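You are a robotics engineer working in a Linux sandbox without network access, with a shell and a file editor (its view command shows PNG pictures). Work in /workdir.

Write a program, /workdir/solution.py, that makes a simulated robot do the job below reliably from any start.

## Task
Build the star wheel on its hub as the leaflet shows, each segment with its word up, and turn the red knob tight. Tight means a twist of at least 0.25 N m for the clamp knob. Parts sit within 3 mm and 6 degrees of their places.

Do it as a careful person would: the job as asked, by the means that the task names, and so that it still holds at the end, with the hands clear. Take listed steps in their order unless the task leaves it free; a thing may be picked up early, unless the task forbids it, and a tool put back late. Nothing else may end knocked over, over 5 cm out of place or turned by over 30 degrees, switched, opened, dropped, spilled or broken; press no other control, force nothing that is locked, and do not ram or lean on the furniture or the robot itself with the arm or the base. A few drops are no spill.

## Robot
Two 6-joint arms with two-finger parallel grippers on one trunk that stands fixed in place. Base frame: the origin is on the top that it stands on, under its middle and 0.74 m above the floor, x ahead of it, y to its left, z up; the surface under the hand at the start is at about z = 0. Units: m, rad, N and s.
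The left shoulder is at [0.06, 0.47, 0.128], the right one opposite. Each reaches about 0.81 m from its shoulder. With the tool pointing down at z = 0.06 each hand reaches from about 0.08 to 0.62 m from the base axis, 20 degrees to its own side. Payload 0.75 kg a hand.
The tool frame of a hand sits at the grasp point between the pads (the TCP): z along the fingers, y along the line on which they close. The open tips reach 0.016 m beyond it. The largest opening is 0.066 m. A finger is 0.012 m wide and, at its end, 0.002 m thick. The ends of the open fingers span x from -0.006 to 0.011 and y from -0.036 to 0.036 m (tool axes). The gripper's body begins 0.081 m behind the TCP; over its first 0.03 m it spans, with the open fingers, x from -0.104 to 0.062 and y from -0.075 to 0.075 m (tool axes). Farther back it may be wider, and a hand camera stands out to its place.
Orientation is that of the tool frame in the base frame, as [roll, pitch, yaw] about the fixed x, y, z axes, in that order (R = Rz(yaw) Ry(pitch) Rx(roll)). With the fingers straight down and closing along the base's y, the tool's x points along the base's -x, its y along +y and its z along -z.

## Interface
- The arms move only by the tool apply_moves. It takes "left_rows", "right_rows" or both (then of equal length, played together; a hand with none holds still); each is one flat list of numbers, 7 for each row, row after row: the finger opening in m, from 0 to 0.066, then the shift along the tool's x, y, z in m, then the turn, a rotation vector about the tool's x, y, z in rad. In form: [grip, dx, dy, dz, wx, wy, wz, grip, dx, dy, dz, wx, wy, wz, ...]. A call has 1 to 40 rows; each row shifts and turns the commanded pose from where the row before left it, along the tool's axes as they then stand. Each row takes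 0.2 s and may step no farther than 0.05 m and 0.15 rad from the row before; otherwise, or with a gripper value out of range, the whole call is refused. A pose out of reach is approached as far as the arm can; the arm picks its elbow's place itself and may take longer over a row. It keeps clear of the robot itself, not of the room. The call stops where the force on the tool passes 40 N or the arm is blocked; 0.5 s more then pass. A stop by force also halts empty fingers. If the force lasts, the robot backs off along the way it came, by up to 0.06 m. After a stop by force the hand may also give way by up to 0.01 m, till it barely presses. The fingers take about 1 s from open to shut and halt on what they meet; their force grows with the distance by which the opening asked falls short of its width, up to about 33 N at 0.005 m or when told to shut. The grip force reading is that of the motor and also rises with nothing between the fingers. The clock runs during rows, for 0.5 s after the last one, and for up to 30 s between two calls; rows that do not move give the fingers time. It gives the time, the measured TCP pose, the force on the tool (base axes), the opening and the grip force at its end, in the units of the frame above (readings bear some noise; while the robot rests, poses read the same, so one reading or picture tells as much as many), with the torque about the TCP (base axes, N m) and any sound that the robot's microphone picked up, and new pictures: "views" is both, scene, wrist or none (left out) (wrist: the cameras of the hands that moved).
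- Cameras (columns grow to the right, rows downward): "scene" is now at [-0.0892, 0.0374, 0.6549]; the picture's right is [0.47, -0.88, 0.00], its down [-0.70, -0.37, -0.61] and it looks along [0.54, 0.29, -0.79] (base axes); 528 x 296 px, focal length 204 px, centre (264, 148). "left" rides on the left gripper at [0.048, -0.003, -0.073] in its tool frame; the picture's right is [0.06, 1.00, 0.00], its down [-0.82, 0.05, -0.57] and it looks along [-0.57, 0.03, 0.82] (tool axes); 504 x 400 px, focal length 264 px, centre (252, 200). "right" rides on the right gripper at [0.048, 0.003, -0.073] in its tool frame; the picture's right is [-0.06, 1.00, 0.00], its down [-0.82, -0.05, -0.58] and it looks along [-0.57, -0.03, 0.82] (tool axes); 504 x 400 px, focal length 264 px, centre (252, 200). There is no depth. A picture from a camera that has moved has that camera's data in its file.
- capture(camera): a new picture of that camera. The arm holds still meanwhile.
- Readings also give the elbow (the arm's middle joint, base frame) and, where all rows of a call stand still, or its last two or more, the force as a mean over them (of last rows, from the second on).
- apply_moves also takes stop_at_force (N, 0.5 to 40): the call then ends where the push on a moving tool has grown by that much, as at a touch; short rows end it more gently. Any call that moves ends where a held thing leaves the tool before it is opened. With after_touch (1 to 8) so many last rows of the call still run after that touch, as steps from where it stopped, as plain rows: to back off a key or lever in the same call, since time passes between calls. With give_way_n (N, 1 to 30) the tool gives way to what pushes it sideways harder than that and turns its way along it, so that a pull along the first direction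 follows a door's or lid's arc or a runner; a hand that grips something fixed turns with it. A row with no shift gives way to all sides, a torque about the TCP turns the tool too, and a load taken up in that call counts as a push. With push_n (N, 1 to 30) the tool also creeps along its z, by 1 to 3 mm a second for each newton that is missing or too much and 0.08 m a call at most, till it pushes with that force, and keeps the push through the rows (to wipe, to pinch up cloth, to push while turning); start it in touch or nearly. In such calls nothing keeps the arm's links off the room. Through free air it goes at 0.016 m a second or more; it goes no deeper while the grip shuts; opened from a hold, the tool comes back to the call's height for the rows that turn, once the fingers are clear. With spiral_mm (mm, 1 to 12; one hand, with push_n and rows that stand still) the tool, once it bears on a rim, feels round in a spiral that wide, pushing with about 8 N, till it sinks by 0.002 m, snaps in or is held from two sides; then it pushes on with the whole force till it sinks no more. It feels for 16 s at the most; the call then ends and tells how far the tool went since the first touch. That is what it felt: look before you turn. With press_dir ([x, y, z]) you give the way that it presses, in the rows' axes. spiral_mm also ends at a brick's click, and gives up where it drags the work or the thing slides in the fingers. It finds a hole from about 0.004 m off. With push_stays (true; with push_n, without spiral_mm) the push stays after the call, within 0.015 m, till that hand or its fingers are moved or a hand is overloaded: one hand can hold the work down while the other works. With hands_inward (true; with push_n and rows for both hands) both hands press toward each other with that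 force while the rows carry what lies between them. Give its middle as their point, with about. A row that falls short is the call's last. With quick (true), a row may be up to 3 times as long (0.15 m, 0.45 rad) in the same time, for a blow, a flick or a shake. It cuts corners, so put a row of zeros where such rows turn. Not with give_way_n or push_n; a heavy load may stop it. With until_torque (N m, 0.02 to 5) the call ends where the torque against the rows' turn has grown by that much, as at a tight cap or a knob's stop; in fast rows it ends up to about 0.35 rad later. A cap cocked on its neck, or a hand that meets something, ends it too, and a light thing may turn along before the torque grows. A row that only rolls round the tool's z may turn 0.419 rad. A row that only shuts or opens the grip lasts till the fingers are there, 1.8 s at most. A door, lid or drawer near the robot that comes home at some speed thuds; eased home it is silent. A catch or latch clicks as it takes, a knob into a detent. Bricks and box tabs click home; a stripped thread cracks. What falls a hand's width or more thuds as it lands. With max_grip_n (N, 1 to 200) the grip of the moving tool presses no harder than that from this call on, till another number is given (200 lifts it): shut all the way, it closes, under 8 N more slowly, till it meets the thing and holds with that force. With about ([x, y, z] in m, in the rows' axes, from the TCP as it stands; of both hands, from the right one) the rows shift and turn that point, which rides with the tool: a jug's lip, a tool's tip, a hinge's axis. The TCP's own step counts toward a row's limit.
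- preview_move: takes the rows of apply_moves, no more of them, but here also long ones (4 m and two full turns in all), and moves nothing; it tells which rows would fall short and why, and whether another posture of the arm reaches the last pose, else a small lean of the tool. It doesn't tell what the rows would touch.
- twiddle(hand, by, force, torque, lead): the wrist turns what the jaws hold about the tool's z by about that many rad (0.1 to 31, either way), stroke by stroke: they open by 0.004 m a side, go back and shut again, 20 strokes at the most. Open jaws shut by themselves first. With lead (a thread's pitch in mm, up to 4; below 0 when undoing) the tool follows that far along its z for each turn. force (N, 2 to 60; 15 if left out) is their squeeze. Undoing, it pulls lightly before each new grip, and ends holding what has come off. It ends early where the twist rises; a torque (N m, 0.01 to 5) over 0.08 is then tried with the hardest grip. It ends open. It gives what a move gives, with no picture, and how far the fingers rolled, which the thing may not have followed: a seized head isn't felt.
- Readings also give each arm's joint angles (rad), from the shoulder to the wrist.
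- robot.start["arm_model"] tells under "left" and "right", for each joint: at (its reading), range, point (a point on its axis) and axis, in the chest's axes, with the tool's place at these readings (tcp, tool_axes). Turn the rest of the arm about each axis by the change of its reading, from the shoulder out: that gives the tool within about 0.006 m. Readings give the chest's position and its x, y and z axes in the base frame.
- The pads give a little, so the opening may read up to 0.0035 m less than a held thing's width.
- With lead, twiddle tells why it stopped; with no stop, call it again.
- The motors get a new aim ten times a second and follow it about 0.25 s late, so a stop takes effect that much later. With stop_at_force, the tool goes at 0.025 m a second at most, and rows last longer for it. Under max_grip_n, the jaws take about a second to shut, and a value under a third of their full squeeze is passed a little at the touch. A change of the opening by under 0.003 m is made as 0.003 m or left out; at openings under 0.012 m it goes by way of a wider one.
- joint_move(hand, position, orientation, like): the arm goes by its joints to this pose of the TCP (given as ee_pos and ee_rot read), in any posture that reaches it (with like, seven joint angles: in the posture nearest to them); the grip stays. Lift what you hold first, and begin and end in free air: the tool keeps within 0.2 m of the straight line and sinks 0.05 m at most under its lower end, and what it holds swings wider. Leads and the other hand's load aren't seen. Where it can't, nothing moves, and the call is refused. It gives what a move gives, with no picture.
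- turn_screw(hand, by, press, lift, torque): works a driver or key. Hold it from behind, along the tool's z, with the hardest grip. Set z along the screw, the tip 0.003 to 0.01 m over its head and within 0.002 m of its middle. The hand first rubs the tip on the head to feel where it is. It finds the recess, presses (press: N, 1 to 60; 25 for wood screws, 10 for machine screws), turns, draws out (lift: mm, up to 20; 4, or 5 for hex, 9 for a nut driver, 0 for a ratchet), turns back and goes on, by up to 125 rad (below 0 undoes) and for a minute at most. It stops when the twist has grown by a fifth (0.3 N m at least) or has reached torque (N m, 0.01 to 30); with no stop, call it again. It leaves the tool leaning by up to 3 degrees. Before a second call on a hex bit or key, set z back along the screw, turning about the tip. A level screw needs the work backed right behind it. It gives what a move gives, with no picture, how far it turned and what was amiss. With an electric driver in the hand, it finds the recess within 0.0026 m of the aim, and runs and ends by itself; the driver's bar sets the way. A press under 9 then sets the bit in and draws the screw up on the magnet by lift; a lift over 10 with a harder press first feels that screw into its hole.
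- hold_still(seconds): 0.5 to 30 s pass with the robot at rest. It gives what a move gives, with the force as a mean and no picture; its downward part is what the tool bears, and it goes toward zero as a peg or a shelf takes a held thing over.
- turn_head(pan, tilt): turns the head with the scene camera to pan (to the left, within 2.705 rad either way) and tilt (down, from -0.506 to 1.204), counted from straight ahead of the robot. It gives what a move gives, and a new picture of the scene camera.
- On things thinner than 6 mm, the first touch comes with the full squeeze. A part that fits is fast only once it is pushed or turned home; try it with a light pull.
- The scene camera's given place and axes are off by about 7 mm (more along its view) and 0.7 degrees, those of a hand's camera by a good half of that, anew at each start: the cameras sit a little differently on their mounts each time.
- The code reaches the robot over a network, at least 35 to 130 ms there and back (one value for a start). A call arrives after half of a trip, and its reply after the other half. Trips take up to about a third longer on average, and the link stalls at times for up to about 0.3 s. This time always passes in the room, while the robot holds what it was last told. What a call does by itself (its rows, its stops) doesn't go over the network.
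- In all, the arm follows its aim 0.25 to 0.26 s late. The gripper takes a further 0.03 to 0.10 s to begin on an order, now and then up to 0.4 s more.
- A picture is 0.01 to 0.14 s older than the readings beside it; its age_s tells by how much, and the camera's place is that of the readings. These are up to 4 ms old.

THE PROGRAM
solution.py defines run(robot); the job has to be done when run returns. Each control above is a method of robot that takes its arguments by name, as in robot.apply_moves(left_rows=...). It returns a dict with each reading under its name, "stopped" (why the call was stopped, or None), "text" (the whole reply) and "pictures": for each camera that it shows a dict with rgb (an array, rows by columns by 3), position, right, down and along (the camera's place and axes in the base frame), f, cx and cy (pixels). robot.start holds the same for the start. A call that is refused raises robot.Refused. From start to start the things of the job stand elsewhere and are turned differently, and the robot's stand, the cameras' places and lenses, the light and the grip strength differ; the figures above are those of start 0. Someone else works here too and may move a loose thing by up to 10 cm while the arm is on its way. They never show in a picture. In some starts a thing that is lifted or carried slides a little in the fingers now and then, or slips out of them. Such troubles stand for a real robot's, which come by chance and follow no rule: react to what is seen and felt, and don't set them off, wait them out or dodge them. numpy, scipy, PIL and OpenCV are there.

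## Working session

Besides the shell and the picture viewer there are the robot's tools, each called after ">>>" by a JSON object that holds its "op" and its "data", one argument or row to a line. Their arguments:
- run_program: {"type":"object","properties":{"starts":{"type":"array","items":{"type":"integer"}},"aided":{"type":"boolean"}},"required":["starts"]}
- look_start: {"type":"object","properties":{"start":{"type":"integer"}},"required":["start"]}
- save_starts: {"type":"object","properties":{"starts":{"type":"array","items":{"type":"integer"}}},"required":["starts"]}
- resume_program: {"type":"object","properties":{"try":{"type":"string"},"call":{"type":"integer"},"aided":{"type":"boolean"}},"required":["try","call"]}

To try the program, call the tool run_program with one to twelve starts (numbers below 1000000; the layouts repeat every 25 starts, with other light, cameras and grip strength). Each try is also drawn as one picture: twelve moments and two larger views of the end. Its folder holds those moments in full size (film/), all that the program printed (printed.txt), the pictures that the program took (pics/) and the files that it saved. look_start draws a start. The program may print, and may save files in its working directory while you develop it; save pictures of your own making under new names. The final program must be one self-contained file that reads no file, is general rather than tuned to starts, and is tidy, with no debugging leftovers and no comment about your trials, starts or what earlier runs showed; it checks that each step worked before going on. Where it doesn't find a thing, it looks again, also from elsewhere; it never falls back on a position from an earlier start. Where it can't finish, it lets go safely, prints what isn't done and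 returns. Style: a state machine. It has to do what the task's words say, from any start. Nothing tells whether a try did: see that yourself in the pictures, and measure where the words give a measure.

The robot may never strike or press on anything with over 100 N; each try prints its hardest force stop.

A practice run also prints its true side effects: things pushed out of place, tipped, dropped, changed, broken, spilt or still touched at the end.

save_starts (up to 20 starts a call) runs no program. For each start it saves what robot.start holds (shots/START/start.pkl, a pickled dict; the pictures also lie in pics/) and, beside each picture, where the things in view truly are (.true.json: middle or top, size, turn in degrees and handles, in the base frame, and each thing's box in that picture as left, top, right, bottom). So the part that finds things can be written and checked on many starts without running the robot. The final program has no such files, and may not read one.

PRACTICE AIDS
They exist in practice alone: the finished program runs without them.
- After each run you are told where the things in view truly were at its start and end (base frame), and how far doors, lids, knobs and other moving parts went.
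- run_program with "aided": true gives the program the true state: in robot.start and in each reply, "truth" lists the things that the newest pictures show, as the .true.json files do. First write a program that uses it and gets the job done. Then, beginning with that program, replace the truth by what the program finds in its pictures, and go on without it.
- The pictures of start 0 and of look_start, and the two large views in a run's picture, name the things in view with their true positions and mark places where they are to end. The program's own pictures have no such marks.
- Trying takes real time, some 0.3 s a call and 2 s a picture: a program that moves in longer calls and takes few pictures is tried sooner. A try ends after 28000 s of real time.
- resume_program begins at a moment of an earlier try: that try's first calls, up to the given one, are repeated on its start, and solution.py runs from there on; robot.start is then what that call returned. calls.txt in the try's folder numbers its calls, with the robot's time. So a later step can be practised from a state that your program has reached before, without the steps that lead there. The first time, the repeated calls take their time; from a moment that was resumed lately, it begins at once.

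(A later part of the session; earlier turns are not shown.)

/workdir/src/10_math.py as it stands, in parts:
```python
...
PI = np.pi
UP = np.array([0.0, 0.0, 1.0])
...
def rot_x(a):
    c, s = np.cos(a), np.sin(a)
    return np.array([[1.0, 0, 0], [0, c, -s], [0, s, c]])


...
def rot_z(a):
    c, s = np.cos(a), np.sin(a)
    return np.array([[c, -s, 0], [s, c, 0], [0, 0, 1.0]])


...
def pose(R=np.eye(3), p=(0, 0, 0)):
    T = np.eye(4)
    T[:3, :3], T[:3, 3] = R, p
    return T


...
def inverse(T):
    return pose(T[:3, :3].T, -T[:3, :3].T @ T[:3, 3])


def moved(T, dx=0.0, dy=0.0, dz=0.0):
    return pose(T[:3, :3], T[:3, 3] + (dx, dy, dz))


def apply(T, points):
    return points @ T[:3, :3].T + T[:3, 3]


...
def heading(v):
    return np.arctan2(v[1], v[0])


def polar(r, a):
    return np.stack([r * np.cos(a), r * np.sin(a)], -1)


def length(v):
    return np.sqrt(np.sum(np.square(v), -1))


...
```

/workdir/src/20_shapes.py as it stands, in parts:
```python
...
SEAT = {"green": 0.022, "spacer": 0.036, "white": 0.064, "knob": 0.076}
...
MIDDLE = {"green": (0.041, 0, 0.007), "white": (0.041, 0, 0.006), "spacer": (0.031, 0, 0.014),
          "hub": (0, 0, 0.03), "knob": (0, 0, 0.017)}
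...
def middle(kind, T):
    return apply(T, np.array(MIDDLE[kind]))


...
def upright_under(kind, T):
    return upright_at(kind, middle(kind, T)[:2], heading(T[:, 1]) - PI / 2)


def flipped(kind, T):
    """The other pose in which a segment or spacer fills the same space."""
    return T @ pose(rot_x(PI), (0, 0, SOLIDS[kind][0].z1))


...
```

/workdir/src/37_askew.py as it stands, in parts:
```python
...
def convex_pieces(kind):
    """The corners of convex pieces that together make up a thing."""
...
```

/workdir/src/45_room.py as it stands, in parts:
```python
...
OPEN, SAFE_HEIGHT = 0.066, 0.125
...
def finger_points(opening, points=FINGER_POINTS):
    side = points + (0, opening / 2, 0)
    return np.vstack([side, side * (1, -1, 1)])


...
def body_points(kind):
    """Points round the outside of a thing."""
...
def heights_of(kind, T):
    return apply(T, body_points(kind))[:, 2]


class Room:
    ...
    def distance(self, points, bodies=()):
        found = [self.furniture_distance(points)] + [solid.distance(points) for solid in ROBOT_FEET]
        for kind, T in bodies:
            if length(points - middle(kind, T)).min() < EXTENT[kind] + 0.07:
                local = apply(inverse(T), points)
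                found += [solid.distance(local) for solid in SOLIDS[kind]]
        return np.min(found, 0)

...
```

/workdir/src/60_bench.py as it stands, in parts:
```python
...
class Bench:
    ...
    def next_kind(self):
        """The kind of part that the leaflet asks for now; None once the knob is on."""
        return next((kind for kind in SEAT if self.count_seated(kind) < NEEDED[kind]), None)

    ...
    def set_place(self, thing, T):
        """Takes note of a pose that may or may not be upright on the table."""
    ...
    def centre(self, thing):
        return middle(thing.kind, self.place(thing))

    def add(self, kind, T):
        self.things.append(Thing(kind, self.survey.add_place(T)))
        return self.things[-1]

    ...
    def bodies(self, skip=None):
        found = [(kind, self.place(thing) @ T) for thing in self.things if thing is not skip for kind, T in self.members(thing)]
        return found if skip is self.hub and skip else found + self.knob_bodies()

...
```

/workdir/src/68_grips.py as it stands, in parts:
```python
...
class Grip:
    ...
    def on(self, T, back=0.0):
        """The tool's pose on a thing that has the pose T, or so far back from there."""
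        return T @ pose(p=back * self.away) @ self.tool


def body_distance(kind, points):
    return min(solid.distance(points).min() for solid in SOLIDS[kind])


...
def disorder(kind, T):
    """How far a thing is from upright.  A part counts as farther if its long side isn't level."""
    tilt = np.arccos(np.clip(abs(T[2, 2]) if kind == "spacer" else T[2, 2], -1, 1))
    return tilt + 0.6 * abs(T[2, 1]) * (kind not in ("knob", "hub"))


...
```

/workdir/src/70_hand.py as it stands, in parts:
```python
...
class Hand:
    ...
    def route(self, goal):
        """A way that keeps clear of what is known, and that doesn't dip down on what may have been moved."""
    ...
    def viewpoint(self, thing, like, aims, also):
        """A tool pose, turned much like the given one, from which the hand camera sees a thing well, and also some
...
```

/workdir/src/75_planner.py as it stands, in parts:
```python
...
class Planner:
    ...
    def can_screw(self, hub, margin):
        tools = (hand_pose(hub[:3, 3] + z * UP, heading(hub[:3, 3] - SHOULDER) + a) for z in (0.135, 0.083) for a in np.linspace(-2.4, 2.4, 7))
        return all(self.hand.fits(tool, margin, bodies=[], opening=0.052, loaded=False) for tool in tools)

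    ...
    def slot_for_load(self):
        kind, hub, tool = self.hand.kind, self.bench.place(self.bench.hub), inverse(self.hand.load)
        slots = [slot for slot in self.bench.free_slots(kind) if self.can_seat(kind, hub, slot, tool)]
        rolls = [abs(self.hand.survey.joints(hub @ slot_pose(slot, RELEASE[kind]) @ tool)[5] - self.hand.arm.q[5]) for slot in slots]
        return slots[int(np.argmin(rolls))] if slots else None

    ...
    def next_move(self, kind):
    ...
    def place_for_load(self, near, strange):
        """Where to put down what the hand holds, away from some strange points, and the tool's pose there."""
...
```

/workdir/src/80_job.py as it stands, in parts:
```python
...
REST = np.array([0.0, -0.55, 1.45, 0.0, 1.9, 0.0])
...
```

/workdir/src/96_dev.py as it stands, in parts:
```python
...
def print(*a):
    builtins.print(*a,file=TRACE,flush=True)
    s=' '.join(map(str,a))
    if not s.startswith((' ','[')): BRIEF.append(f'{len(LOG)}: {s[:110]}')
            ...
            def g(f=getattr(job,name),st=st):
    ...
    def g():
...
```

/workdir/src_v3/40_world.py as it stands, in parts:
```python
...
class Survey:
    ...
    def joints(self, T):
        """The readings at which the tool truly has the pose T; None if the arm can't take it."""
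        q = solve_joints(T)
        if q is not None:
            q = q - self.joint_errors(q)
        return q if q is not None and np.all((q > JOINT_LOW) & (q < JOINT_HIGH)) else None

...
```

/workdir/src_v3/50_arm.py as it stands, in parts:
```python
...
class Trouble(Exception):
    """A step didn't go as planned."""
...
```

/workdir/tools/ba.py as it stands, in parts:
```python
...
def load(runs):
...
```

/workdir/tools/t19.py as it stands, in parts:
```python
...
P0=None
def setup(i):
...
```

```bash
cd /workdir; cat > tools/mc.py <<'E'
"planner Monte Carlo with moved and dropped things"
from t19 import *
import common
from scipy.spatial import ConvexHull
def stable(kind):
    pts=np.vstack(convex_pieces(kind));h=ConvexHull(pts);com=np.array({'green':(.045,0,.007),'white':(.047,0,.006),'spacer':(.032,0,.014),'knob':(0,0,.016)}[kind]);out=[]
    for eq in np.unique(h.equations.round(4),axis=0):
        n=eq[:3]/length(eq[:3]);on=pts[np.abs(pts@n+eq[3])<3e-4];R=Rotation.align_vectors([-UP],[n])[0].as_matrix()
        poly=cv2.convexHull((on@R.T)[:,:2].astype(np.float32)*1000)
        if cv2.pointPolygonTest(poly,tuple(map(float,(R@com)[:2]*1000)),True)>0.5 and not any(length(n-m)<.1 for m,_ in out): out.append((n,R))
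    return [R for _,R in out]
ST={k:stable(k) for k in SEAT}
def free(H,B,kind,T,skip=None,gap=0.001):
    pts=apply(T,np.vstack([body_points(kind),[MIDDLE[kind]]]))+(0,0,1e-3);d=H.room.doubt;H.room.doubt=0
    ok=H.room.distance(pts,B.bodies(skip)).min()>gap;H.room.doubt=d
    return ok and all(body_distance(kind,apply(inverse(T)@U,body_points(k)))>0 for k,U in B.bodies(skip))
def goto(H,T):
    q=H.survey.joints(T)
    if q is None or H.route(q) is None: raise Trouble('route')
    H.arm.q=q
def step(S,a,B,H,P,routes):
    kind=B.next_kind();c,t,g,T=P.next_move(kind)
    if t is None: raise Trouble('STUCK '+str([(x.kind,B.centre(x).round(2).tolist(),B.place(x)[2,:3].round(1).tolist(),round(np.degrees(heading(B.place(x)[:,1]))-90)) for x in B.things if x.kind in(kind,'hub')]))
    t.tried.append(g);P0=B.place(t)
    if routes:
        a.q=REST;a.width=OPEN;goto(H,H.viewpoint(t,g.on(P0),H.AIMS,[]))
        above=min(heights_of(t.kind,P0).max()-apply(g.on(P0),finger_points(g.opening))[:,2].min(),0.04)
        try: goto(H,g.on(P0,above+0.028))
        except Trouble: return 'r'
    if g.width is None:
        B.set_place(t,T);t.fetched=True;return 'D' if c<3 else 'X'
    H.kind=t.kind;H.grip=g;H.load=inverse(g.tool);B.things.remove(t);a.width=g.width
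    if t.kind=='spacer' and H.load[2,2]>0: H.load=flipped('spacer',H.load)
    try:
        if T is None:
            a.q=S.joints(g.on(P0,0.045));slot=P.slot_for_load();B.seated.append((kind,slot));return '.'
        place,tool=P.place_for_load(T,np.zeros((0,2)));d=disorder(t.kind,place)
        n=B.add(t.kind,upright_under(t.kind,place));n.measured=n.fetched=True
        if d>1.2: B.set_place(n,flipped(t.kind,B.place(n)) if t.kind!='knob' else P0)
        return 'F' if t.askew is None else f'R{d:.1f}'
    finally: H.kind=None
def trial(seed):
    rng=np.random.default_rng(seed);X=S,a,B,H,P=setup(seed%25);o=''
    for _ in range(rng.integers(10)): 
        while step(*X,False)!='.': pass
    kind=B.next_kind();mode=rng.choice(['move','drop','drop'])
    t=P.next_move(kind).thing
    if mode=='move' and rng.random()<.2: t=B.hub
    for _ in range(500):
        c=B.centre(t)[:2]
        if mode=='move': T=moved(B.place(t),*polar(rng.uniform(.03,.1),rng.uniform(0,7)))
        else:
            xy=c+(B.centre(B.hub)[:2]-c)*rng.uniform(0,1)+rng.normal(size=2)*0.035
            R=rot_z(rng.uniform(0,7))@(ST[t.kind][rng.integers(len(ST[t.kind]))] if rng.random()<.5 else rot_x(PI*rng.integers(2)))
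            T=pose(R);T=moved(T,*(xy-middle(t.kind,T)[:2]),-heights_of(t.kind,T).min())
        if free(H,B,t.kind,T,t,0.001 if mode=='drop' else 0.01) and middle(t.kind,T)[1]>-0.1: break
    B.set_place(t,T);o=f'{seed} {mode} {t.kind} n={len(B.seated)} {middle(t.kind,T).round(2)} {T[2,:3].round(1)} '
    try:
        for n in range(24):
            if not B.next_kind(): return o+('' if P.can_screw(B.place(B.hub),0.003) else ' FAIL NOSCREW')
            o+=step(*X,t in B.things or n<2)
        return o+' FAIL LOOP'
    except Trouble as e: return o+f' FAIL {e}'
if __name__=='__main__':
    for s in ([int(x) for x in sys.argv[1].split(',')] if len(sys.argv)==2 else range(int(sys.argv[1]),int(sys.argv[2]))): print(trial(s),flush=True)
E
cd tools; export OMP_NUM_THREADS=1 OPENBLAS_NUM_THREADS=1; cd ..; (timeout 560 python3 tools/mc.py 0 100 > /tmp/d1.txt 2>&1 &  timeout 560 python3 tools/mc.py 100 200 > /tmp/d2.txt 2>&1; wait); cat /tmp/d1.txt /tmp/d2.txt | wc -l; cat /tmp/d1.txt /tmp/d2.txt | grep -E "FAIL|Error|X|r[^eo]" | cut -c1-260
```

```text
199
0 drop white n=8 [0.38 0.14 0.01] [-0.  0. -1.] R1.5R1.4R1.2R1.2R1.2R1.2R1.2R1.2R1.2R1.2R1.2R1.2R1.2R1.2R1.2R1.2R1.2R1.2R1.2R1.2R1.2R1.2R1.2R1.2 FAIL LOOP
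1 drop spacer n=4 [0.42 0.36 0.02] [ 0.7 -0.7 -0. ] R1.6....D..
2 move white n=8 [ 0.42 -0.05  0.01] [0. 0. 1.] rF..
3 move white n=8 [ 0.43 -0.1   0.01] [0. 0. 1.] rrrF..
4 drop white n=7 [0.34 0.23 0.01] [-0.  0. -1.] R1.2R1.2R1.2R1.2R1.2R1.2R1.2R1.2R1.2R1.2R1.2R1.2R1.2R1.2R1.2R1.2R1.2R1.2R1.2R1.2R1.2R1.2R1.2R1.2 FAIL LOOP
6 drop spacer n=4 [0.15 0.22 0.01] [-0.  0. -1.] ......
9 drop spacer n=4 [0.39 0.28 0.01] [ 0.  0. -1.] ....F..
10 drop white n=7 [0.29 0.08 0.03] [ 0.9 -0.5  0. ] rrR0.1.F..
13 drop white n=8 [0.49 0.13 0.01] [ 0.  0. -1.] R1.2R1.2R1.2R1.2R1.2R1.2R1.2R1.2R1.2R1.2R1.2R1.2R1.2R1.2R1.2R1.2R1.2R1.2R1.2R1.2R1.2R1.2R1.2R1.2 FAIL LOOP
14 drop green n=1 [0.48 0.29 0.03] [-1.   0.1  0. ] R1.6R1.6R1.2R1.2R1.2R1.2R1.2R1.2R1.2R1.2R1.2R1.2R1.2R1.2R1.2R1.2R1.2R1.2R1.2R1.2R1.2R1.2R1.2R1.2 FAIL LOOP
16 drop spacer n=5 [0.28 0.28 0.02] [ 0.7 -0.7 -0. ] R1.6.....
17 drop white n=7 [ 0.34 -0.01  0.03] [-1.  -0.1 -0. ] R1.6R1.6R1.2R1.2R1.2R1.2R1.2R1.2R1.2R1.2R1.2R1.2R1.2R1.2R1.2R1.2R1.2R1.2R1.2R1.2R1.2R1.2R1.2R1.2 FAIL LOOP
18 drop white n=8 [ 0.49 -0.02  0.01] [ 0.  0. -1.] R1.2R1.2R1.2R1.2R1.2R1.2R1.2R1.2R1.2R1.2R1.2R1.2R1.2R1.2R1.2R1.2R1.2R1.2R1.2R1.2R1.2R1.2R1.2R1.2 FAIL LOOP
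19 drop spacer n=5 [0.23 0.25 0.02] [-1.   0.2  0. ] R0.0.....
21 drop spacer n=3 [0.25 0.29 0.01] [0. 0. 1.] .....D..
22 drop white n=7 [ 0.3  -0.05  0.01] [0. 0. 1.] rrrrrrrrrrrrrrF.F..
24 move spacer n=3 [0.22 0.09 0.01] [0. 0. 1.] .....D..
26 drop white n=8 [0.53 0.11 0.01] [ 0.  0. -1.] R2.1R1.2R1.2R1.2R1.2R1.2R1.2R1.2R1.2R1.2R1.2R1.2R1.2R1.2R1.2R1.2R1.2R1.2R1.2R1.2R1.2R1.2R1.2R1.2 FAIL LOOP
31 drop spacer n=5 [0.5  0.23 0.02] [ 0.7  0.7 -0. ] R1.6.....
33 drop white n=8 [0.43 0.12 0.03] [-1.  -0.1 -0. ] R1.6R1.7R1.2R1.2R1.2R1.2R1.2R1.2R1.2R1.2R1.2R1.2R1.2R1.2R1.2R1.2R1.2R1.2R1.2R1.2R1.2R1.2R1.2R1.2 FAIL LOOP
36 move spacer n=3 [0.09 0.3  0.01] [0. 0. 1.] .......
37 drop green n=1 [0.51 0.5  0.01] [ 0.  0. -1.] R1.9R1.2R1.2R1.2R1.2R1.2R1.2R1.2R1.2R1.2R1.2R1.2R1.2R1.2R1.2R1.2R1.2R1.2R1.2R1.2R1.2R1.2R1.2R1.2 FAIL LOOP
40 drop spacer n=5 [0.47 0.28 0.01] [0. 0. 1.] .....
41 drop white n=6 [0.25 0.06 0.01] [ 0.  0. -1.] R1.4R1.2R1.2R1.2R1.2R1.2R1.2R1.2R1.2R1.2R1.2R1.2R1.2R1.2R1.2R1.2R1.2R1.2R1.2R1.2R1.2R1.2R1.2R1.2 FAIL LOOP
42 drop green n=0 [0.41 0.33 0.01] [ 0.  0. -1.] R1.2R1.2R1.2R1.2R1.2R1.2R1.2R1.2R1.2R1.2R1.2R1.2R1.2R1.2R1.2R1.2R1.2R1.2R1.2R1.2R1.2R1.2R1.2R1.2 FAIL LOOP
43 drop spacer n=5 [0.16 0.3  0.02] [-1.   0.2  0. ] R0.0.....
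46 drop spacer n=5 [0.45 0.23 0.02] [-1.   0.2  0. ] R0.2...D..
47 drop green n=0 [0.37 0.17 0.03] [-1.   0.1  0. ] R1.6R1.6R1.2R1.2R1.2R1.2R1.2R1.2R1.2R1.2R1.2R1.2R1.2R1.2R1.2R1.2R1.2R1.2R1.2R1.2R1.2R1.2R1.2R1.2 FAIL LOOP
50 drop white n=7 [0.37 0.14 0.01] [ 0.  0. -1.] R1.9R1.2R1.2R1.2R1.2R1.2R1.2R1.2R1.2R1.2R1.2R1.2R1.2R1.2R1.2R1.2R1.2R1.2R1.2R1.2R1.2R1.2R1.2R1.2 FAIL LOOP
51 drop spacer n=3 [0.26 0.28 0.02] [ 0.7 -0.7 -0. ] R1.6.....D..
54 move spacer n=3 [ 0.3  -0.02  0.01] [0. 0. 1.] .....F..
56 drop spacer n=3 [0.22 0.19 0.01] [ 0.  0. -1.] .......
58 move spacer n=5 [0.43 0.38 0.01] [0. 0. 1.] .....
61 drop spacer n=4 [0.26 0.2  0.01] [1. 0. 0.] R0.0......
62 drop spacer n=4 [0.29 0.19 0.01] [ 0.  0. -1.] ....D..
63 drop spacer n=4 [0.41 0.24 0.02] [ 0.7  0.7 -0. ] R1.6......
64 drop spacer n=5 [0.28 0.4  0.01] [0. 0. 1.] ...D..
67 drop white n=7 [0.35 0.02 0.03] [-1.  -0.1 -0. ] R1.6R1.6R1.2R1.2R1.2R1.2R1.2R1.2R1.2R1.2R1.2R1.2R1.2R1.2R1.2R1.2R1.2R1.2R1.2R1.2R1.2R1.2R1.2R1.2 FAIL LOOP
68 drop spacer n=4 [0.41 0.3  0.02] [-1.   0.2  0. ] R0.0......
69 drop green n=0 [0.37 0.31 0.01] [ 0.  0. -1.] R1.5R1.2R1.2R1.2R1.2R1.2R1.2R1.2R1.2R1.2R1.2R1.2R1.2R1.2R1.2R1.2R1.2R1.2R1.2R1.2R1.2R1.2R1.2R1.2 FAIL LOOP
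73 drop white n=8 [0.41 0.07 0.01] [ 0.  0. -1.] R1.6R1.2R1.2R1.2R1.2R1.2R1.2R1.2R1.2R1.2R1.2R1.2R1.2R1.2R1.2R1.2R1.2R1.2R1.2R1.2R1.2R1.2R1.2R1.2 FAIL LOOP
76 drop spacer n=5 [0.25 0.35 0.02] [ 0.7  0.7 -0. ] R1.6...D..
79 drop green n=1 [0.46 0.29 0.03] [0.9 0.5 0. ] rrR0.1.......F..
84 drop white n=6 [0.27 0.19 0.01] [ 0.  0. -1.] R1.5R1.2R1.2R1.2R1.2R1.2R1.2R1.2R1.2R1.2R1.2R1.2R1.2R1.2R1.2R1.2R1.2R1.2R1.2R1.2R1.2R1.2R1.2R1.2 FAIL LOOP
88 move spacer n=5 [0.21 0.36 0.01] [0. 0. 1.] .....
89 drop white n=8 [0.45 0.11 0.01] [ 0.  0. -1.] R1.2R1.2R1.2R1.2R1.2R1.2R1.2R1.2R1.2R1.2R1.2R1.2R1.2R1.2R1.2R1.2R1.2R1.2R1.2R1.2R1.2R1.2R1.2R1.2 FAIL LOOP
92 drop spacer n=4 [0.1  0.18 0.01] [0. 0. 1.] ....F..
95 drop spacer n=4 [0.27 0.21 0.01] [ 0.  0. -1.] .X...F..
98 drop spacer n=3 [0.22 0.27 0.02] [ 0.7  0.7 -0. ] R1.6.......
101 drop spacer n=3 [0.3  0.27 0.01] [ 0.  0. -1.] .....D..
102 move spacer n=4 [0.37 0.14 0.01] [0. 0. 1.] ......
103 move spacer n=5 [0.47 0.3  0.01] [0. 0. 1.] ...D..
104 drop white n=7 [0.29 0.18 0.01] [ 0.  0. -1.] R1.2R1.2R1.2R1.2R1.2R1.2R1.2R1.2R1.2R1.2R1.2R1.2R1.2R1.2R1.2R1.2R1.2R1.2R1.2R1.2R1.2R1.2R1.2R1.2 FAIL LOOP
105 drop green n=2 [0.33 0.37 0.01] [ 0.  0. -1.] R2.3R1.2R1.2R1.2R1.2R1.2R1.2R1.2R1.2R1.2R1.2R1.2R1.2R1.2R1.2R1.2R1.2R1.2R1.2R1.2R1.2R1.2R1.2R1.2 FAIL LOOP
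106 drop spacer n=5 [0.49 0.26 0.01] [-0.  0. -1.] .....
109 drop spacer n=5 [0.27 0.31 0.02] [ 0.7  0.7 -0. ] R1.6...F..
110 drop spacer n=5 [0.18 0.31 0.02] [ 0.7  0.7 -0. ] R1.6...F..
114 drop green n=1 [0.35 0.41 0.01] [ 0.  0. -1.] R1.2R1.2R1.2R1.2R1.2R1.2R1.2R1.2R1.2R1.2R1.2R1.2R1.2R1.2R1.2R1.2R1.2R1.2R1.2R1.2R1.2R1.2R1.2R1.2 FAIL LOOP
115 drop white n=6 [0.27 0.17 0.01] [-0.  0. -1.] R1.2R1.2R1.2R1.2R1.2R1.2R1.2R1.2R1.2R1.2R1.2R1.2R1.2R1.2R1.2R1.2R1.2R1.2R1.2R1.2R1.2R1.2R1.2R1.2 FAIL LOOP
117 drop green n=1 [0.43 0.4  0.03] [-1.  -0.1  0. ] R1.6R1.7R1.2R1.2R1.2R1.2R1.2R1.2R1.2R1.2R1.2R1.2R1.2R1.2R1.2R1.2R1.2R1.2R1.2R1.2R1.2R1.2R1.2R1.2 FAIL LOOP
118 drop spacer n=3 [0.32 0.29 0.01] [ 0.  0. -1.] .......
119 drop spacer n=4 [0.51 0.23 0.01] [ 0.  0. -1.] ......
120 drop spacer n=3 [0.51 0.25 0.01] [0. 0. 1.] .....F..
125 drop spacer n=4 [0.27 0.19 0.02] [-1.   0.2  0. ] R0.0......
126 move spacer n=3 [0.2  0.24 0.01] [0. 0. 1.] .....D..
127 move spacer n=5 [0.17 0.17 0.01] [0. 0. 1.] .....
129 drop spacer n=5 [0.3  0.26 0.01] [0. 0. 1.] .r..F..
130 drop white n=7 [0.33 0.01 0.03] [-1.   0.1 -0. ] R1.6R1.6R1.2R1.2R1.2R1.2R1.2R1.2R1.2R1.2R1.2R1.2R1.2R1.2R1.2R1.2R1.2R1.2R1.2R1.2R1.2R1.2R1.2R1.2 FAIL LOOP
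131 drop spacer n=4 [0.3  0.32 0.01] [ 0.  0. -1.] ......
133 drop spacer n=5 [0.52 0.36 0.01] [ 0.  0. -1.] .....
135 drop spacer n=4 [0.47 0.33 0.02] [-1.  -0.2  0. ] R0.0....F..
137 drop spacer n=4 [0.29 0.15 0.02] [ 0.7  0.7 -0. ] R1.6....D..
139 drop spacer n=4 [0.19 0.37 0.02] [-1.   0.2  0. ] R0.0....D..
140 drop white n=6 [0.25 0.23 0.01] [ 0.  0. -1.] R1.2R1.2R1.2R1.2R1.2R1.2R1.2R1.2R1.2R1.2R1.2R1.2R1.2R1.2R1.2R1.2R1.2R1.2R1.2R1.2R1.2R1.2R1.2R1.2 FAIL LOOP
141 drop spacer n=3 [0.43 0.17 0.02] [ 0.7 -0.7 -0. ] R1.6.......
144 drop spacer n=3 [0.25 0.16 0.02] [-1.  -0.2  0. ] R0.0.......
145 drop spacer n=5 [0.2  0.08 0.01] [0. 0. 1.] ...F..
146 drop white n=8 [ 0.45 -0.    0.03] [-1.   0.1 -0. ] rR1.6R1.7R1.4R1.2R1.2R1.2R1.2R1.2R1.2R1.2R1.2R1.2R1.2R1.2R1.2R1.2R1.2R1.2R1.2R1.2R1.2R1.2R1.2 FAIL LOOP
148 drop green n=0 [0.33 0.37 0.01] [ 0.  0. -1.] R1.4R1.2R1.2R1.2R1.2R1.2R1.2R1.2R1.2R1.2R1.2R1.2R1.2R1.2R1.2R1.2R1.2R1.2R1.2R1.2R1.2R1.2R1.2R1.2 FAIL LOOP
149 move spacer n=3 [0.28 0.1  0.01] [0. 0. 1.] .....D..
150 move spacer n=5 [0.21 0.16 0.01] [0. 0. 1.] .....
151 drop white n=7 [0.42 0.04 0.03] [-1.  -0.1 -0. ] R1.6R1.6R1.2R1.2R1.2R1.2R1.2R1.2R1.2R1.2R1.2R1.2R1.2R1.2R1.2R1.2R1.2R1.2R1.2R1.2R1.2R1.2R1.2R1.2 FAIL LOOP
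153 drop white n=6 [0.26 0.14 0.03] [ 0.9 -0.5  0. ] rR0.3..D..
154 drop spacer n=3 [0.25 0.11 0.01] [1. 0. 0.] R0.0.....F..
158 drop spacer n=4 [0.3  0.18 0.01] [0. 0. 1.] ......
159 drop white n=8 [0.41 0.04 0.01] [ 0.  0. -1.] R1.4R1.2R1.2R1.2R1.2R1.2R1.2R1.2R1.2R1.2R1.2R1.2R1.2R1.2R1.2R1.2R1.2R1.2R1.2R1.2R1.2R1.2R1.2R1.2 FAIL LOOP
160 drop green n=0 [0.34 0.31 0.03] [0.9 0.5 0. ] rR0.1..F......F..
162 move spacer n=5 [0.36 0.3  0.01] [0. 0. 1.] ...D..
163 drop spacer n=4 [0.54 0.25 0.01] [0. 0. 1.] ......
164 move spacer n=5 [0.3  0.55 0.01] [0. 0. 1.] ...D..
165 drop spacer n=5 [0.5  0.25 0.01] [0. 0. 1.] .....
169 drop knob n=9 [0.54 0.17 0.02] [-0.9 -0.  -0.3] XR0.2.
170 drop white n=7 [0.34 0.28 0.01] [ 0.  0. -1.] R1.2R1.2R1.2R1.2R1.2R1.2R1.2R1.2R1.2R1.2R1.2R1.2R1.2R1.2R1.2R1.2R1.2R1.2R1.2R1.2R1.2R1.2R1.2R1.2 FAIL LOOP
172 move spacer n=3 [0.3  0.34 0.01] [0. 0. 1.] .....F..
174 drop spacer n=3 [0.28 0.13 0.02] [-1.   0.2  0. ] R0.0.....D..
177 drop white n=6 [0.15 0.05 0.03] [-1.   0.1 -0. ] R1.6R1.9R1.2R1.2R1.2R1.2R1.2R1.2R1.2R1.2R1.2R1.2R1.2R1.2R1.2R1.2R1.2R1.2R1.2R1.2R1.2R1.2R1.2R1.2 FAIL LOOP
178 drop spacer n=5 [0.42 0.3  0.01] [ 0.  0. -1.] ...D..
184 move spacer n=3 [ 0.22 -0.02  0.01] [0. 0. 1.] .....F..
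186 drop green n=0 [0.41 0.3  0.01] [ 0.  0. -1.] R1.7R1.2R1.2R1.2R1.2R1.2R1.2R1.2R1.2R1.2R1.2R1.2R1.2R1.2R1.2R1.2R1.2R1.2R1.2R1.2R1.2R1.2R1.2R1.2 FAIL LOOP
187 move spacer n=5 [0.27 0.39 0.01] [0. 0. 1.] ...D..
188 move spacer n=4 [0.43 0.24 0.01] [0. 0. 1.] ......
189 drop spacer n=3 [0.55 0.26 0.02] [-1.  -0.2  0. ] R0.0.....D..
190 drop spacer n=3 [0.17 0.18 0.01] [0. 0. 1.] .......
198 drop spacer n=4 [0.39 0.11 0.01] [0. 0. 1.] ......
199 drop spacer n=4 [0.27 0.24 0.01] [0. 0. 1.] ....D..
```

```bash
cd /workdir; wc -l src/*.py; cat mk.sh; cat src/70_hand.py
```

```text
   155 src/10_math.py
   178 src/20_shapes.py
   149 src/30_vision.py
    81 src/35_spots.py
   142 src/37_askew.py
    89 src/40_world.py
    88 src/45_room.py
   147 src/50_arm.py
   190 src/60_bench.py
    72 src/65_scene.py
   125 src/68_grips.py
   167 src/70_hand.py
   190 src/75_planner.py
   124 src/78_fitting.py
   415 src/80_job.py
    18 src/95_debug.py
    80 src/96_dev.py
  2410 total
#!/bin/sh
cd /workdir
if [ "$1" = final ]; then cat src/[1-8]*.py > solution.py; else cat src/[1-9]*.py > solution.py; fi
python3 -m py_compile solution.py && wc -l solution.py

# ---------------------------------------------------------------- going places, looking and holding

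class Hand:
    """The left hand in the room, with what it holds.  Looking for a fallen part, it stays above headroom."""
    AIMS = ((0, -0.47, 0.0), (0, -0.3, 0.05), (0.5, -0.47, 0.15), (-0.5, -0.47, 0.15), (0, 0.1, 0.2), (0, 0.4, 0.3))

    def __init__(self, arm, bench, room):
        self.arm, self.bench, self.room, self.survey = arm, bench, room, arm.survey
        self.kind = self.load = self.grip = None
        self.headroom = 0.0

    def holds(self):
        return self.kind is not None and self.arm.grip == 0 and abs(self.arm.width - self.grip.width) < 0.007

    def take(self, kind, grip):
        self.arm.set_grip(0.0)
        if abs(self.arm.width - grip.width) > 0.005:
            raise Trouble("the fingers didn't close on the part")
        self.kind, self.grip, self.load = kind, grip, inverse(grip.tool)
        if kind == "spacer" and self.load[2, 2] > 0:
            self.load = flipped(kind, self.load)

    def release(self, opening):
        self.kind = None
        self.arm.set_grip(opening)

    def put_down_here(self):
        """Lowers what the hand still holds till it touches, and lets go."""
        if self.holds():
            self.shift(moved(self.arm.tool, dz=-heights_of(self.kind, self.arm.tool @ self.load).min()), 0.004, stop_at_force=10)
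        self.release(min(OPEN, self.arm.width + 0.012))

    def check_load(self, view):
        if not self.holds():
            raise Trouble("the part is no longer in the hand")
        if self.kind != "hub" and not self.measure_load(view):
            print("    load not seen")

    def carried(self, T):
        return [] if self.kind is None else [(self.kind, T @ self.load)]

    def gap(self, q, bodies=None, opening=None, floor=True, loaded=True):
        bodies = self.bench.bodies() if bodies is None else bodies
        load = apply(self.load, body_points(self.kind)) if self.kind and loaded else None
        return self.room.clearance(q + self.survey.joint_errors(q), opening or self.arm.width, bodies, load, floor)

    def fits(self, T, margin, **options):
        q = self.survey.joints(T)
        return q is not None and self.gap(q, **options) > margin

    def straight(self, start, goal, step=0.015):
        """Joint angles along a straight move of the tool; None if some are out of reach."""
        turn, shift = rot_vector(start[:3, :3].T @ goal[:3, :3]), goal[:3, 3] - start[:3, 3]
        n = int(max(length(shift) / step, length(turn) / 0.1)) + 1
        path = [self.survey.joints(pose(start[:3, :3] @ rot_matrix(t * turn), start[:3, 3] + t * shift))
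                for t in np.arange(1, n + 1) / n]
        return None if any(q is None for q in path) else path

    def shift(self, goal, step=0.015, **options):
        """A straight move.  Returns why it stopped short, or None."""
        path = self.straight(self.arm.tool, goal, step)
        if path is None:
            raise Trouble("a place is out of reach")
        return self.arm.follow(path, **options)

    def detours(self, q):
        """Ways out into the open from the joint angles q."""
        T = self.survey.tool(q)
        lifted = [self.survey.joints(moved(T, dz=dz)) for dz in (0.1, 0.05, 0.02) if T[2, 3] + dz < 0.25]
        lifted = [p for p in lifted if p is not None][:2]
        home = np.array([np.clip(q[0], 0.3, 0.9), -0.15, 1.75, 0, 1.55, q[5]])
        return [[q], [q, home], [q] + lifted[:1] + [home]] + [[q, p] for p in lifted]

    def tip_height(self, q):
        return apply(self.survey.tool(q), PINCH)[2]

    def route(self, goal):
        """A way that keeps clear of what is known, and that doesn't dip down on what may have been moved."""
        start, bodies = self.arm.q, self.bench.bodies()
        ends = [self.gap(q, bodies) - 0.003 for q in (start, goal)]
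        lowest = min(self.tip_height(start), self.tip_height(goal), max(SAFE_HEIGHT, self.headroom)) - 0.01
        routes = [np.array(a + b[::-1]) for a in self.detours(start) for b in self.detours(goal) if ends[1] > -0.003]
        routes.sort(key=lambda route: length(np.diff(route, axis=0) * (2, 2, 2, 1, 1, 0.5)).sum())
        for wanted, route in itertools.product((0.02, 0.008), routes):
            steps = np.vstack([line(a, b, int(np.abs((b - a) * (2, 2, 2, 1, 1, 0.7)).max() / 0.06) + 1)
                               for a, b in zip(route, route[1:])])[1:]
            margins = np.min([end + 1.5 * wanted * np.abs(steps - q).max(1) for end, q in zip(ends, (start, goal))], 0)
            if all(self.tip_height(q) > lowest and self.gap(q, bodies) > min(margin, wanted) for q, margin in zip(steps, margins)):
                return list(route[1:])
        return None

    def lift(self, dz):
        """Goes straight up, by as much of dz as the arm has room for.  Returns why it stopped short, or None."""
        alone = {"bodies": [], "floor": False, "loaded": False}
        least = min(self.gap(self.arm.q, **alone), 0) - 0.003
        goals = (moved(self.arm.tool, dz=share * dz) for share in (1, 0.7, 0.45, 0.25) if dz > 0)
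        goal = next((T for T in goals if self.straight(self.arm.tool, T) and self.fits(T, least, **alone)), None)
        return None if goal is None else self.shift(goal, 0.011)

    def rise(self, height):
        self.lift(height - self.tip_height(self.arm.q))

    def go(self, T):
        self.travel(self.survey.joints(T))

    def travel(self, goal):
        route = None if goal is None else self.route(goal)
        if route is None:
            raise Trouble("no free way to a place")
        stop = self.arm.follow(route + [goal], 0.7 if self.kind else 1.0)
        if stop:
            raise Trouble(f"a move ended early: {stop}")

    def viewpoint(self, thing, like, aims, also):
        """A tool pose, turned much like the given one, from which the hand camera sees a thing well, and also some
        bodies that are given in its frame.  If its place is known only roughly, it leaves room round it."""
        view, mount, bench = View(self.arm.robot.start["pictures"]["left"]), self.survey.mount(), self.bench
        self.arm.mask_fingers(view)
        T, others, members = bench.place(thing), bench.bodies(thing), bench.members(thing)
        kind, place = next((body for body in also if body[0] == "knob"), members[0])
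        target, nearest = middle(kind, T @ place), 0.11 + 0.055 * (not thing.measured) + EXTENT[kind]
        choices = sorted(itertools.product((0, 0.4, -0.4, 0.9, -0.9, 1.6, -1.6, 2.4, -2.4), (0, 0.25, -0.25, 0.5, -0.5, -0.8),
                                           (0, 0.035, 0.07, 0.11), aims),
                         key=lambda c: 0.5 * abs(c[0]) + abs(c[1]) + 4 * c[2] + c[3][2])
        best = (np.inf, None)
        for turn, pitch, farther, (u, v, cost) in choices:
            cost += 0.5 * abs(turn) + abs(pitch) + 4 * farther
            if cost > best[0] - 0.1:
                break
            R = rot_z(turn) @ like[:3, :3] @ rot_y(pitch)
            sight = mount[:3, :3] @ (u, v, 1) / length((u, v, 1))
            tool = pose(R, target - R @ (mount[:3, 3] + sight * (nearest + farther)))
            if apply(tool, PINCH)[2] > self.headroom and self.fits(tool, 0.022):
                view.camera = tool @ mount
                cost += sum(3 * (1 - bench.visible_share(view, group, T, others + self.carried(tool))) for group in (members, also) if group)
                best = min(best, (cost, tool), key=lambda choice: choice[0])
        if best[1] is None:
            raise Trouble("no place to look from")
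        return best[1]

    def look_at(self, thing, like, aims=AIMS, also=()):
        """Goes to look at a thing, and measures it.  Returns whether it was found, and the picture."""
        self.go(self.viewpoint(thing, like, aims, list(also)))
        view = self.arm.look()
        return self.bench.observe(view, thing, self.carried(self.arm.tool)), view

    def measure_load(self, view):
        """Measures how the held part sits between the fingers.  Returns whether it was seen there."""
        mount, members = self.survey.mount(), [(self.kind, IDENTITY)]
        pinch = pose(p=PINCH)
        doubt = adjoint(inverse(self.load) @ pinch)
        doubt = doubt @ spread((0.002, 0.001, 0.002), (0.04, 0.06, 0.03)) @ doubt.T
        slips = [(0, 0, 0)] + list(itertools.product((0, 0.005, -0.005), (0, 0.005), (0, 0.15, -0.15, 0.3, -0.3, 0.5, -0.5)))[1:]
        best = None
        for dx, dz, pitch in slips:
            guess = inverse(mount) @ pinch @ pose(rot_y(pitch), (dx, 0, dz)) @ inverse(pinch) @ self.load
            fit = view.fit(members, guess, doubt)
            if best is None or fit.hits * fit.share > best.hits * best.share:
                best = fit
            if best.share > 0.85:
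                break
        if best.share < 0.6:
            return False
        self.load = mount @ best.T
        return True
```

```bash
cd /workdir; cat src/75_planner.py
```

```text
# ---------------------------------------------------------------- choosing grips and places

RELEASE = {"green": SEAT["green"] + 0.001, "spacer": SEAT["spacer"] + 0.012, "white": SEAT["white"] + 0.001, "knob": KNOB_START}
SLACK = {"green": 0.014, "spacer": 0.008, "white": 0.014, "knob": 0.014}
HOVER = 0.025

# A thing to take and its grip; with a place, it is put down there first.
Move = collections.namedtuple("Move", "cost thing grip place")
NO_MOVE = Move(np.inf, None, None, None)


class Planner:
    """Finds grips that the arm can take at both ends of a carry, and places to put a thing in between."""
    MARGIN, DETOUR, LAST_RESORT = 0.004, 0.6, 3.0

    def __init__(self, hand):
        self.hand, self.bench, self.room = hand, hand.bench, hand.room
        self.fitting = {kind: grips(kind, True) for kind in SEAT}
        self.fetching = {kind: grips(kind, False) for kind in NEEDED}
        self.dragging = {kind: drags(kind) if kind in SEGMENTS else [] for kind in NEEDED}

    def can_take(self, T, grip, bodies, margin=MARGIN, wider=0.0):
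        return all(self.hand.fits(grip.on(T, back), margin, bodies=bodies, opening=grip.opening + wider, floor=False, loaded=False)
                   for back in (0, 0.05, 0.025))

    def can_seat(self, kind, hub, slot, tool, turns=(0,)):
        """Whether a part can go into a slot, with the tool at the given pose in the part's frame."""
        wheel = [(part, hub @ T) for part, T in self.bench.members_of("hub")]
        opening = self.fitting[kind][0].width + SLACK[kind]
        return all(self.hand.fits(hub @ slot_pose(slot, z) @ flat(0, 0, turn) @ tool, self.MARGIN, bodies=[], opening=opening, loaded=False)
                   for z in (RELEASE[kind], ENTRY[kind] + HOVER) for turn in turns) \
            and self.hand.fits(hub @ slot_pose(slot, RELEASE[kind]) @ tool, -0.002, bodies=wheel, opening=opening, loaded=False)

    def seatings(self, kind, hub, slots):
        """The pairs of grip and slot that the arm can serve, the best grips first."""
        return ((grip, slot) for grip in self.fitting[kind] for slot in slots
                if self.can_seat(kind, hub, slot, grip.tool, (0.1, -0.1)))

    def can_screw(self, hub, margin):
        tools = (hand_pose(hub[:3, 3] + z * UP, heading(hub[:3, 3] - SHOULDER) + a) for z in (0.135, 0.083) for a in np.linspace(-2.4, 2.4, 7))
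        return all(self.hand.fits(tool, margin, bodies=[], opening=0.052, loaded=False) for tool in tools)

    def hub_serves(self, hub, margin=0.01):
        """Whether the rest of the job can be done with the hub at this pose."""
        if not self.can_screw(hub, margin):
            return False
        for kind in SEAT:
            slots = self.bench.free_slots(kind)
            for group in [slots] if kind == "knob" else [[slot] for slot in slots]:
                if self.bench.count_seated(kind) < NEEDED[kind] and not any(self.seatings(kind, hub, group)):
                    return False
        return True

    def fitting_plan(self, kind):
        """The best way to take a loose part straight onto the hub."""
        hub, best = self.bench.place(self.bench.hub), NO_MOVE
        for grip, _ in self.seatings(kind, hub, self.bench.free_slots(kind)):
            if grip.cost > best.cost:
                break
            for thing in self.bench.upright(kind):
                if thing.cost(grip) < best.cost and self.can_take(self.bench.place(thing), grip, self.bench.in_the_way(thing)):
                    best = Move(thing.cost(grip), thing, grip, None)
        return best

    def slot_for_load(self):
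        kind, hub, tool = self.hand.kind, self.bench.place(self.bench.hub), inverse(self.hand.load)
        slots = [slot for slot in self.bench.free_slots(kind) if self.can_seat(kind, hub, slot, tool)]
        rolls = [abs(self.hand.survey.joints(hub @ slot_pose(slot, RELEASE[kind]) @ tool)[5] - self.hand.arm.q[5]) for slot in slots]
        return slots[int(np.argmin(rolls))] if slots else None

    def free_places(self, kind, near, bodies, turning=True):
        """Flat poses with room round them, those closest to a pose first."""
        points, start, yaw = body_points(kind) + (0, 0, 0.001), middle(kind, near), heading(near[:, 0])
        if kind == "hub":
            points = np.vstack([points] + [at_height(polar(WHEEL_RADIUS, line(0, 2 * PI, 24)), z) for z in (0.022, 0.05)])
            shifts = itertools.product(np.arange(-10, 11) * 0.015, np.arange(-10, 11) * 0.015, (0, 0.25, -0.25, 0.45, -0.45))
        else:
            shifts = itertools.product(np.arange(-20, 21) * 0.02, np.arange(-20, 21) * 0.02, np.arange(-8, 9) * PI / 8 if turning else [0])
        shifts = np.array(list(shifts))
        xy = start[:2] + shifts[:, :2]
        reach = length(xy - SHOULDER[:2])
        usable = (reach > 0.19) & (reach < 0.52) & (xy[:, 0] > 0.1) & (xy[:, 1] > min(0.02, start[1]))
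        usable[usable] = self.room.distance(at_height(xy[usable], 0.008), bodies) > 0.025
        cost = length(shifts[:, :2]) + 0.04 * np.abs(shifts[:, 2])
        for k in np.flatnonzero(usable)[np.argsort(cost[usable])]:
            T = upright_at(kind, xy[k], yaw + shifts[k, 2])
            if self.room.distance(apply(T, points), bodies).min() > 0.012:
                yield T

    def good_places(self, kind, near, bodies, turning=True):
        """Free places from which the job can go on well."""
        if kind == "hub":
            return (T for T in self.free_places(kind, near, bodies) if self.hub_serves(T, 0.025))
        easy = list(dict.fromkeys(grip for grip, _ in itertools.islice(
            self.seatings(kind, self.bench.place(self.bench.hub), self.bench.free_slots(kind)), 8)))[:3]
        return (T for T in self.free_places(kind, near, bodies, turning)
                if any(all(self.can_take(T @ flat(0, dy, 0), grip, bodies, wider=0.006) for dy in (0.004, -0.004))
                       for grip in easy))

    def can_slide(self, kind, start, goal, bodies):
        points = apply(start, body_points(kind) + (0, 0, 0.001))
        least = min(0.004, self.room.distance(points, bodies).min() - 0.001)
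        return all(self.room.distance(points + t * (goal - start)[:3, 3], bodies).min() > least for t in np.linspace(0, 1, 12))

    def usable_grips(self, thing, choices, margin=MARGIN):
        """The best few grips in which the arm can take a thing where it is."""
        T, bodies = self.bench.place(thing), self.bench.in_the_way(thing)
        return list(itertools.islice((grip for grip in sorted(choices, key=thing.cost) if self.can_take(T, grip, bodies, margin)), 6))

    def fetching_plan(self, thing, lifting):
        """The best way to bring a thing to a better place, by lifting or by dragging it."""
        kind, T, bodies = thing.kind, self.bench.place(thing), self.bench.bodies(thing)
        usable = self.usable_grips(thing, (self.fetching if lifting else self.dragging)[kind])
        places = (goal for goal in self.good_places(kind, T, bodies, lifting) if lifting or self.can_slide(kind, T, goal, bodies))
        for place in itertools.islice(places, 60 if usable else 0):
            for grip in usable:
                if grip.cost < usable[0].cost + 0.25 and self.can_take(place, grip, bodies):
                    return Move(thing.cost(grip) + self.DETOUR * (1 + thing.fetched), thing, grip, place)
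        return NO_MOVE

    def righting_plan(self, thing):
        """The best way to pick up a thing that lies askew."""
        usable = self.usable_grips(thing, askew_grips(thing.kind, thing.askew), 0.003)
        return next((Move(thing.cost(grip), thing, grip, upright_under(thing.kind, thing.askew)) for grip in usable), NO_MOVE)

    def freeing_plan(self, thing):
        """The best way to drag a thing that can't be taken to where it has more room."""
        kind, T, bodies = thing.kind, self.bench.place(thing), self.bench.bodies(thing)

        def merit(goal):
            room = self.room.distance(apply(goal, body_points(kind) * (1, 1, 0.5)), bodies).min()
            return min(room, 0.05) - 0.3 * abs(length(middle(kind, goal)[:2] - SHOULDER[:2]) - 0.35)

        goals = [moved(T, *polar(r, a)) for r in (0.04, 0.07) for a in line(0, 2 * PI, 16)]
        goals = [goal for goal in goals if middle(kind, goal)[1] > min(0.02, middle(kind, T)[1]) and self.can_slide(kind, T, goal, bodies)]
        usable = self.usable_grips(thing, drags(kind, T))
        return next((Move(thing.cost(grip) + self.LAST_RESORT, thing, grip, goal) for goal in sorted(goals, key=merit, reverse=True)
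                     for grip in usable if self.can_take(goal, grip, bodies)), NO_MOVE)

    def next_move(self, kind):
        bench = self.bench
        for thing in sorted((thing for thing in bench.things if thing.askew is not None), key=lambda thing: -bench.centre(thing)[2]):
            move = min(self.righting_plan(thing), self.freeing_plan(thing), key=lambda move: move.cost)
            if move.thing or thing is bench.hub:
                return move
        move = NO_MOVE if self.hub_serves(bench.place(bench.hub)) else self.fetching_plan(bench.hub, True)
        if move.cost < 3:
            return move
        moves = [self.fitting_plan(kind)]
        if moves[0].cost > self.DETOUR + 0.05:
            moves += [self.fetching_plan(thing, lifting) for thing in bench.upright(kind) for lifting in (True, False)]
        if not any(move.thing for move in moves):
            moves += [self.freeing_plan(thing) for thing in bench.upright(kind)]
        return min(moves, key=lambda move: move.cost)

    def upright_set_downs(self, near):
        """The held thing's and the tool's poses for setting it down upright: at good places, then at any."""
        hand, bodies = self.hand, self.bench.bodies()
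        holds = [Grip(tool, None, hand.grip.opening, 0) for tool in (inverse(hand.load), hand.grip.tool)
                 if above_table(moved(tool, dz=0.003), hand.grip.opening) and abs(tool[2, 1]) < 0.25]
        if holds:
            good = itertools.islice(self.good_places(hand.kind, near, bodies), 150) if self.bench.hub or hand.kind == "hub" else ()
            places = itertools.chain(good, itertools.islice(self.free_places(hand.kind, near, bodies), 1000))
            yield from ((T, hold.on(T)) for T in places for hold in holds if self.can_take(T, hold, bodies))

    def leaning_set_downs(self, near):
        """The same for setting it down as upright as may be, with room for it to topple.  The hand leans
        sideways to the arm, where it can also lean the other way to take the thing again."""
        hand, bodies = self.hand, self.bench.bodies()
        spots = np.array([SHOULDER[:2] + polar(r, a) for r in np.arange(0.24, 0.47, 0.02) for a in np.arange(-1.4, 0.2, 0.05)])
        room = self.room.distance(at_height(spots, 0.008), bodies)
        merit = np.minimum(room, EXTENT[hand.kind] + 0.04) - 0.05 * length(spots - near[:2, 3])
        spots = [spots[k] for k in np.argsort(-merit) if room[k] > 0.04 and spots[k, 1] > 0.02][:60]
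        for (_, pitch), turn, xy in itertools.product(leans(hand.kind, hand.load, OPEN), (PI / 2, -PI / 2, 1.0, -1.0, 2.1, -2.1), spots):
            tool = over(hand.kind, hand.load, hand_pose((0, 0, 0), heading(xy - SHOULDER[:2]) + turn, pitch), xy)
            if self.can_take(IDENTITY, Grip(tool, None, OPEN, 0), bodies, 0.007) \
                    and self.room.distance(apply(tool @ hand.load, body_points(hand.kind)), bodies).min() > 0.015:
                yield tool @ hand.load, tool

    def place_for_load(self, near, strange):
        """Where to put down what the hand holds, away from some strange points, and the tool's pose there."""
        kind = self.hand.kind
        for T, tool in itertools.chain(self.upright_set_downs(near), self.leaning_set_downs(near)):
            points = apply(T, body_points(kind))[:, :2]
            close = strange[length(strange - middle(kind, T)[:2]) < EXTENT[kind] + 0.01]
            if not len(close) or length(close[:, None] - points).min() > 0.01:
                return T, tool
        raise Trouble("no place to put the part down")
```

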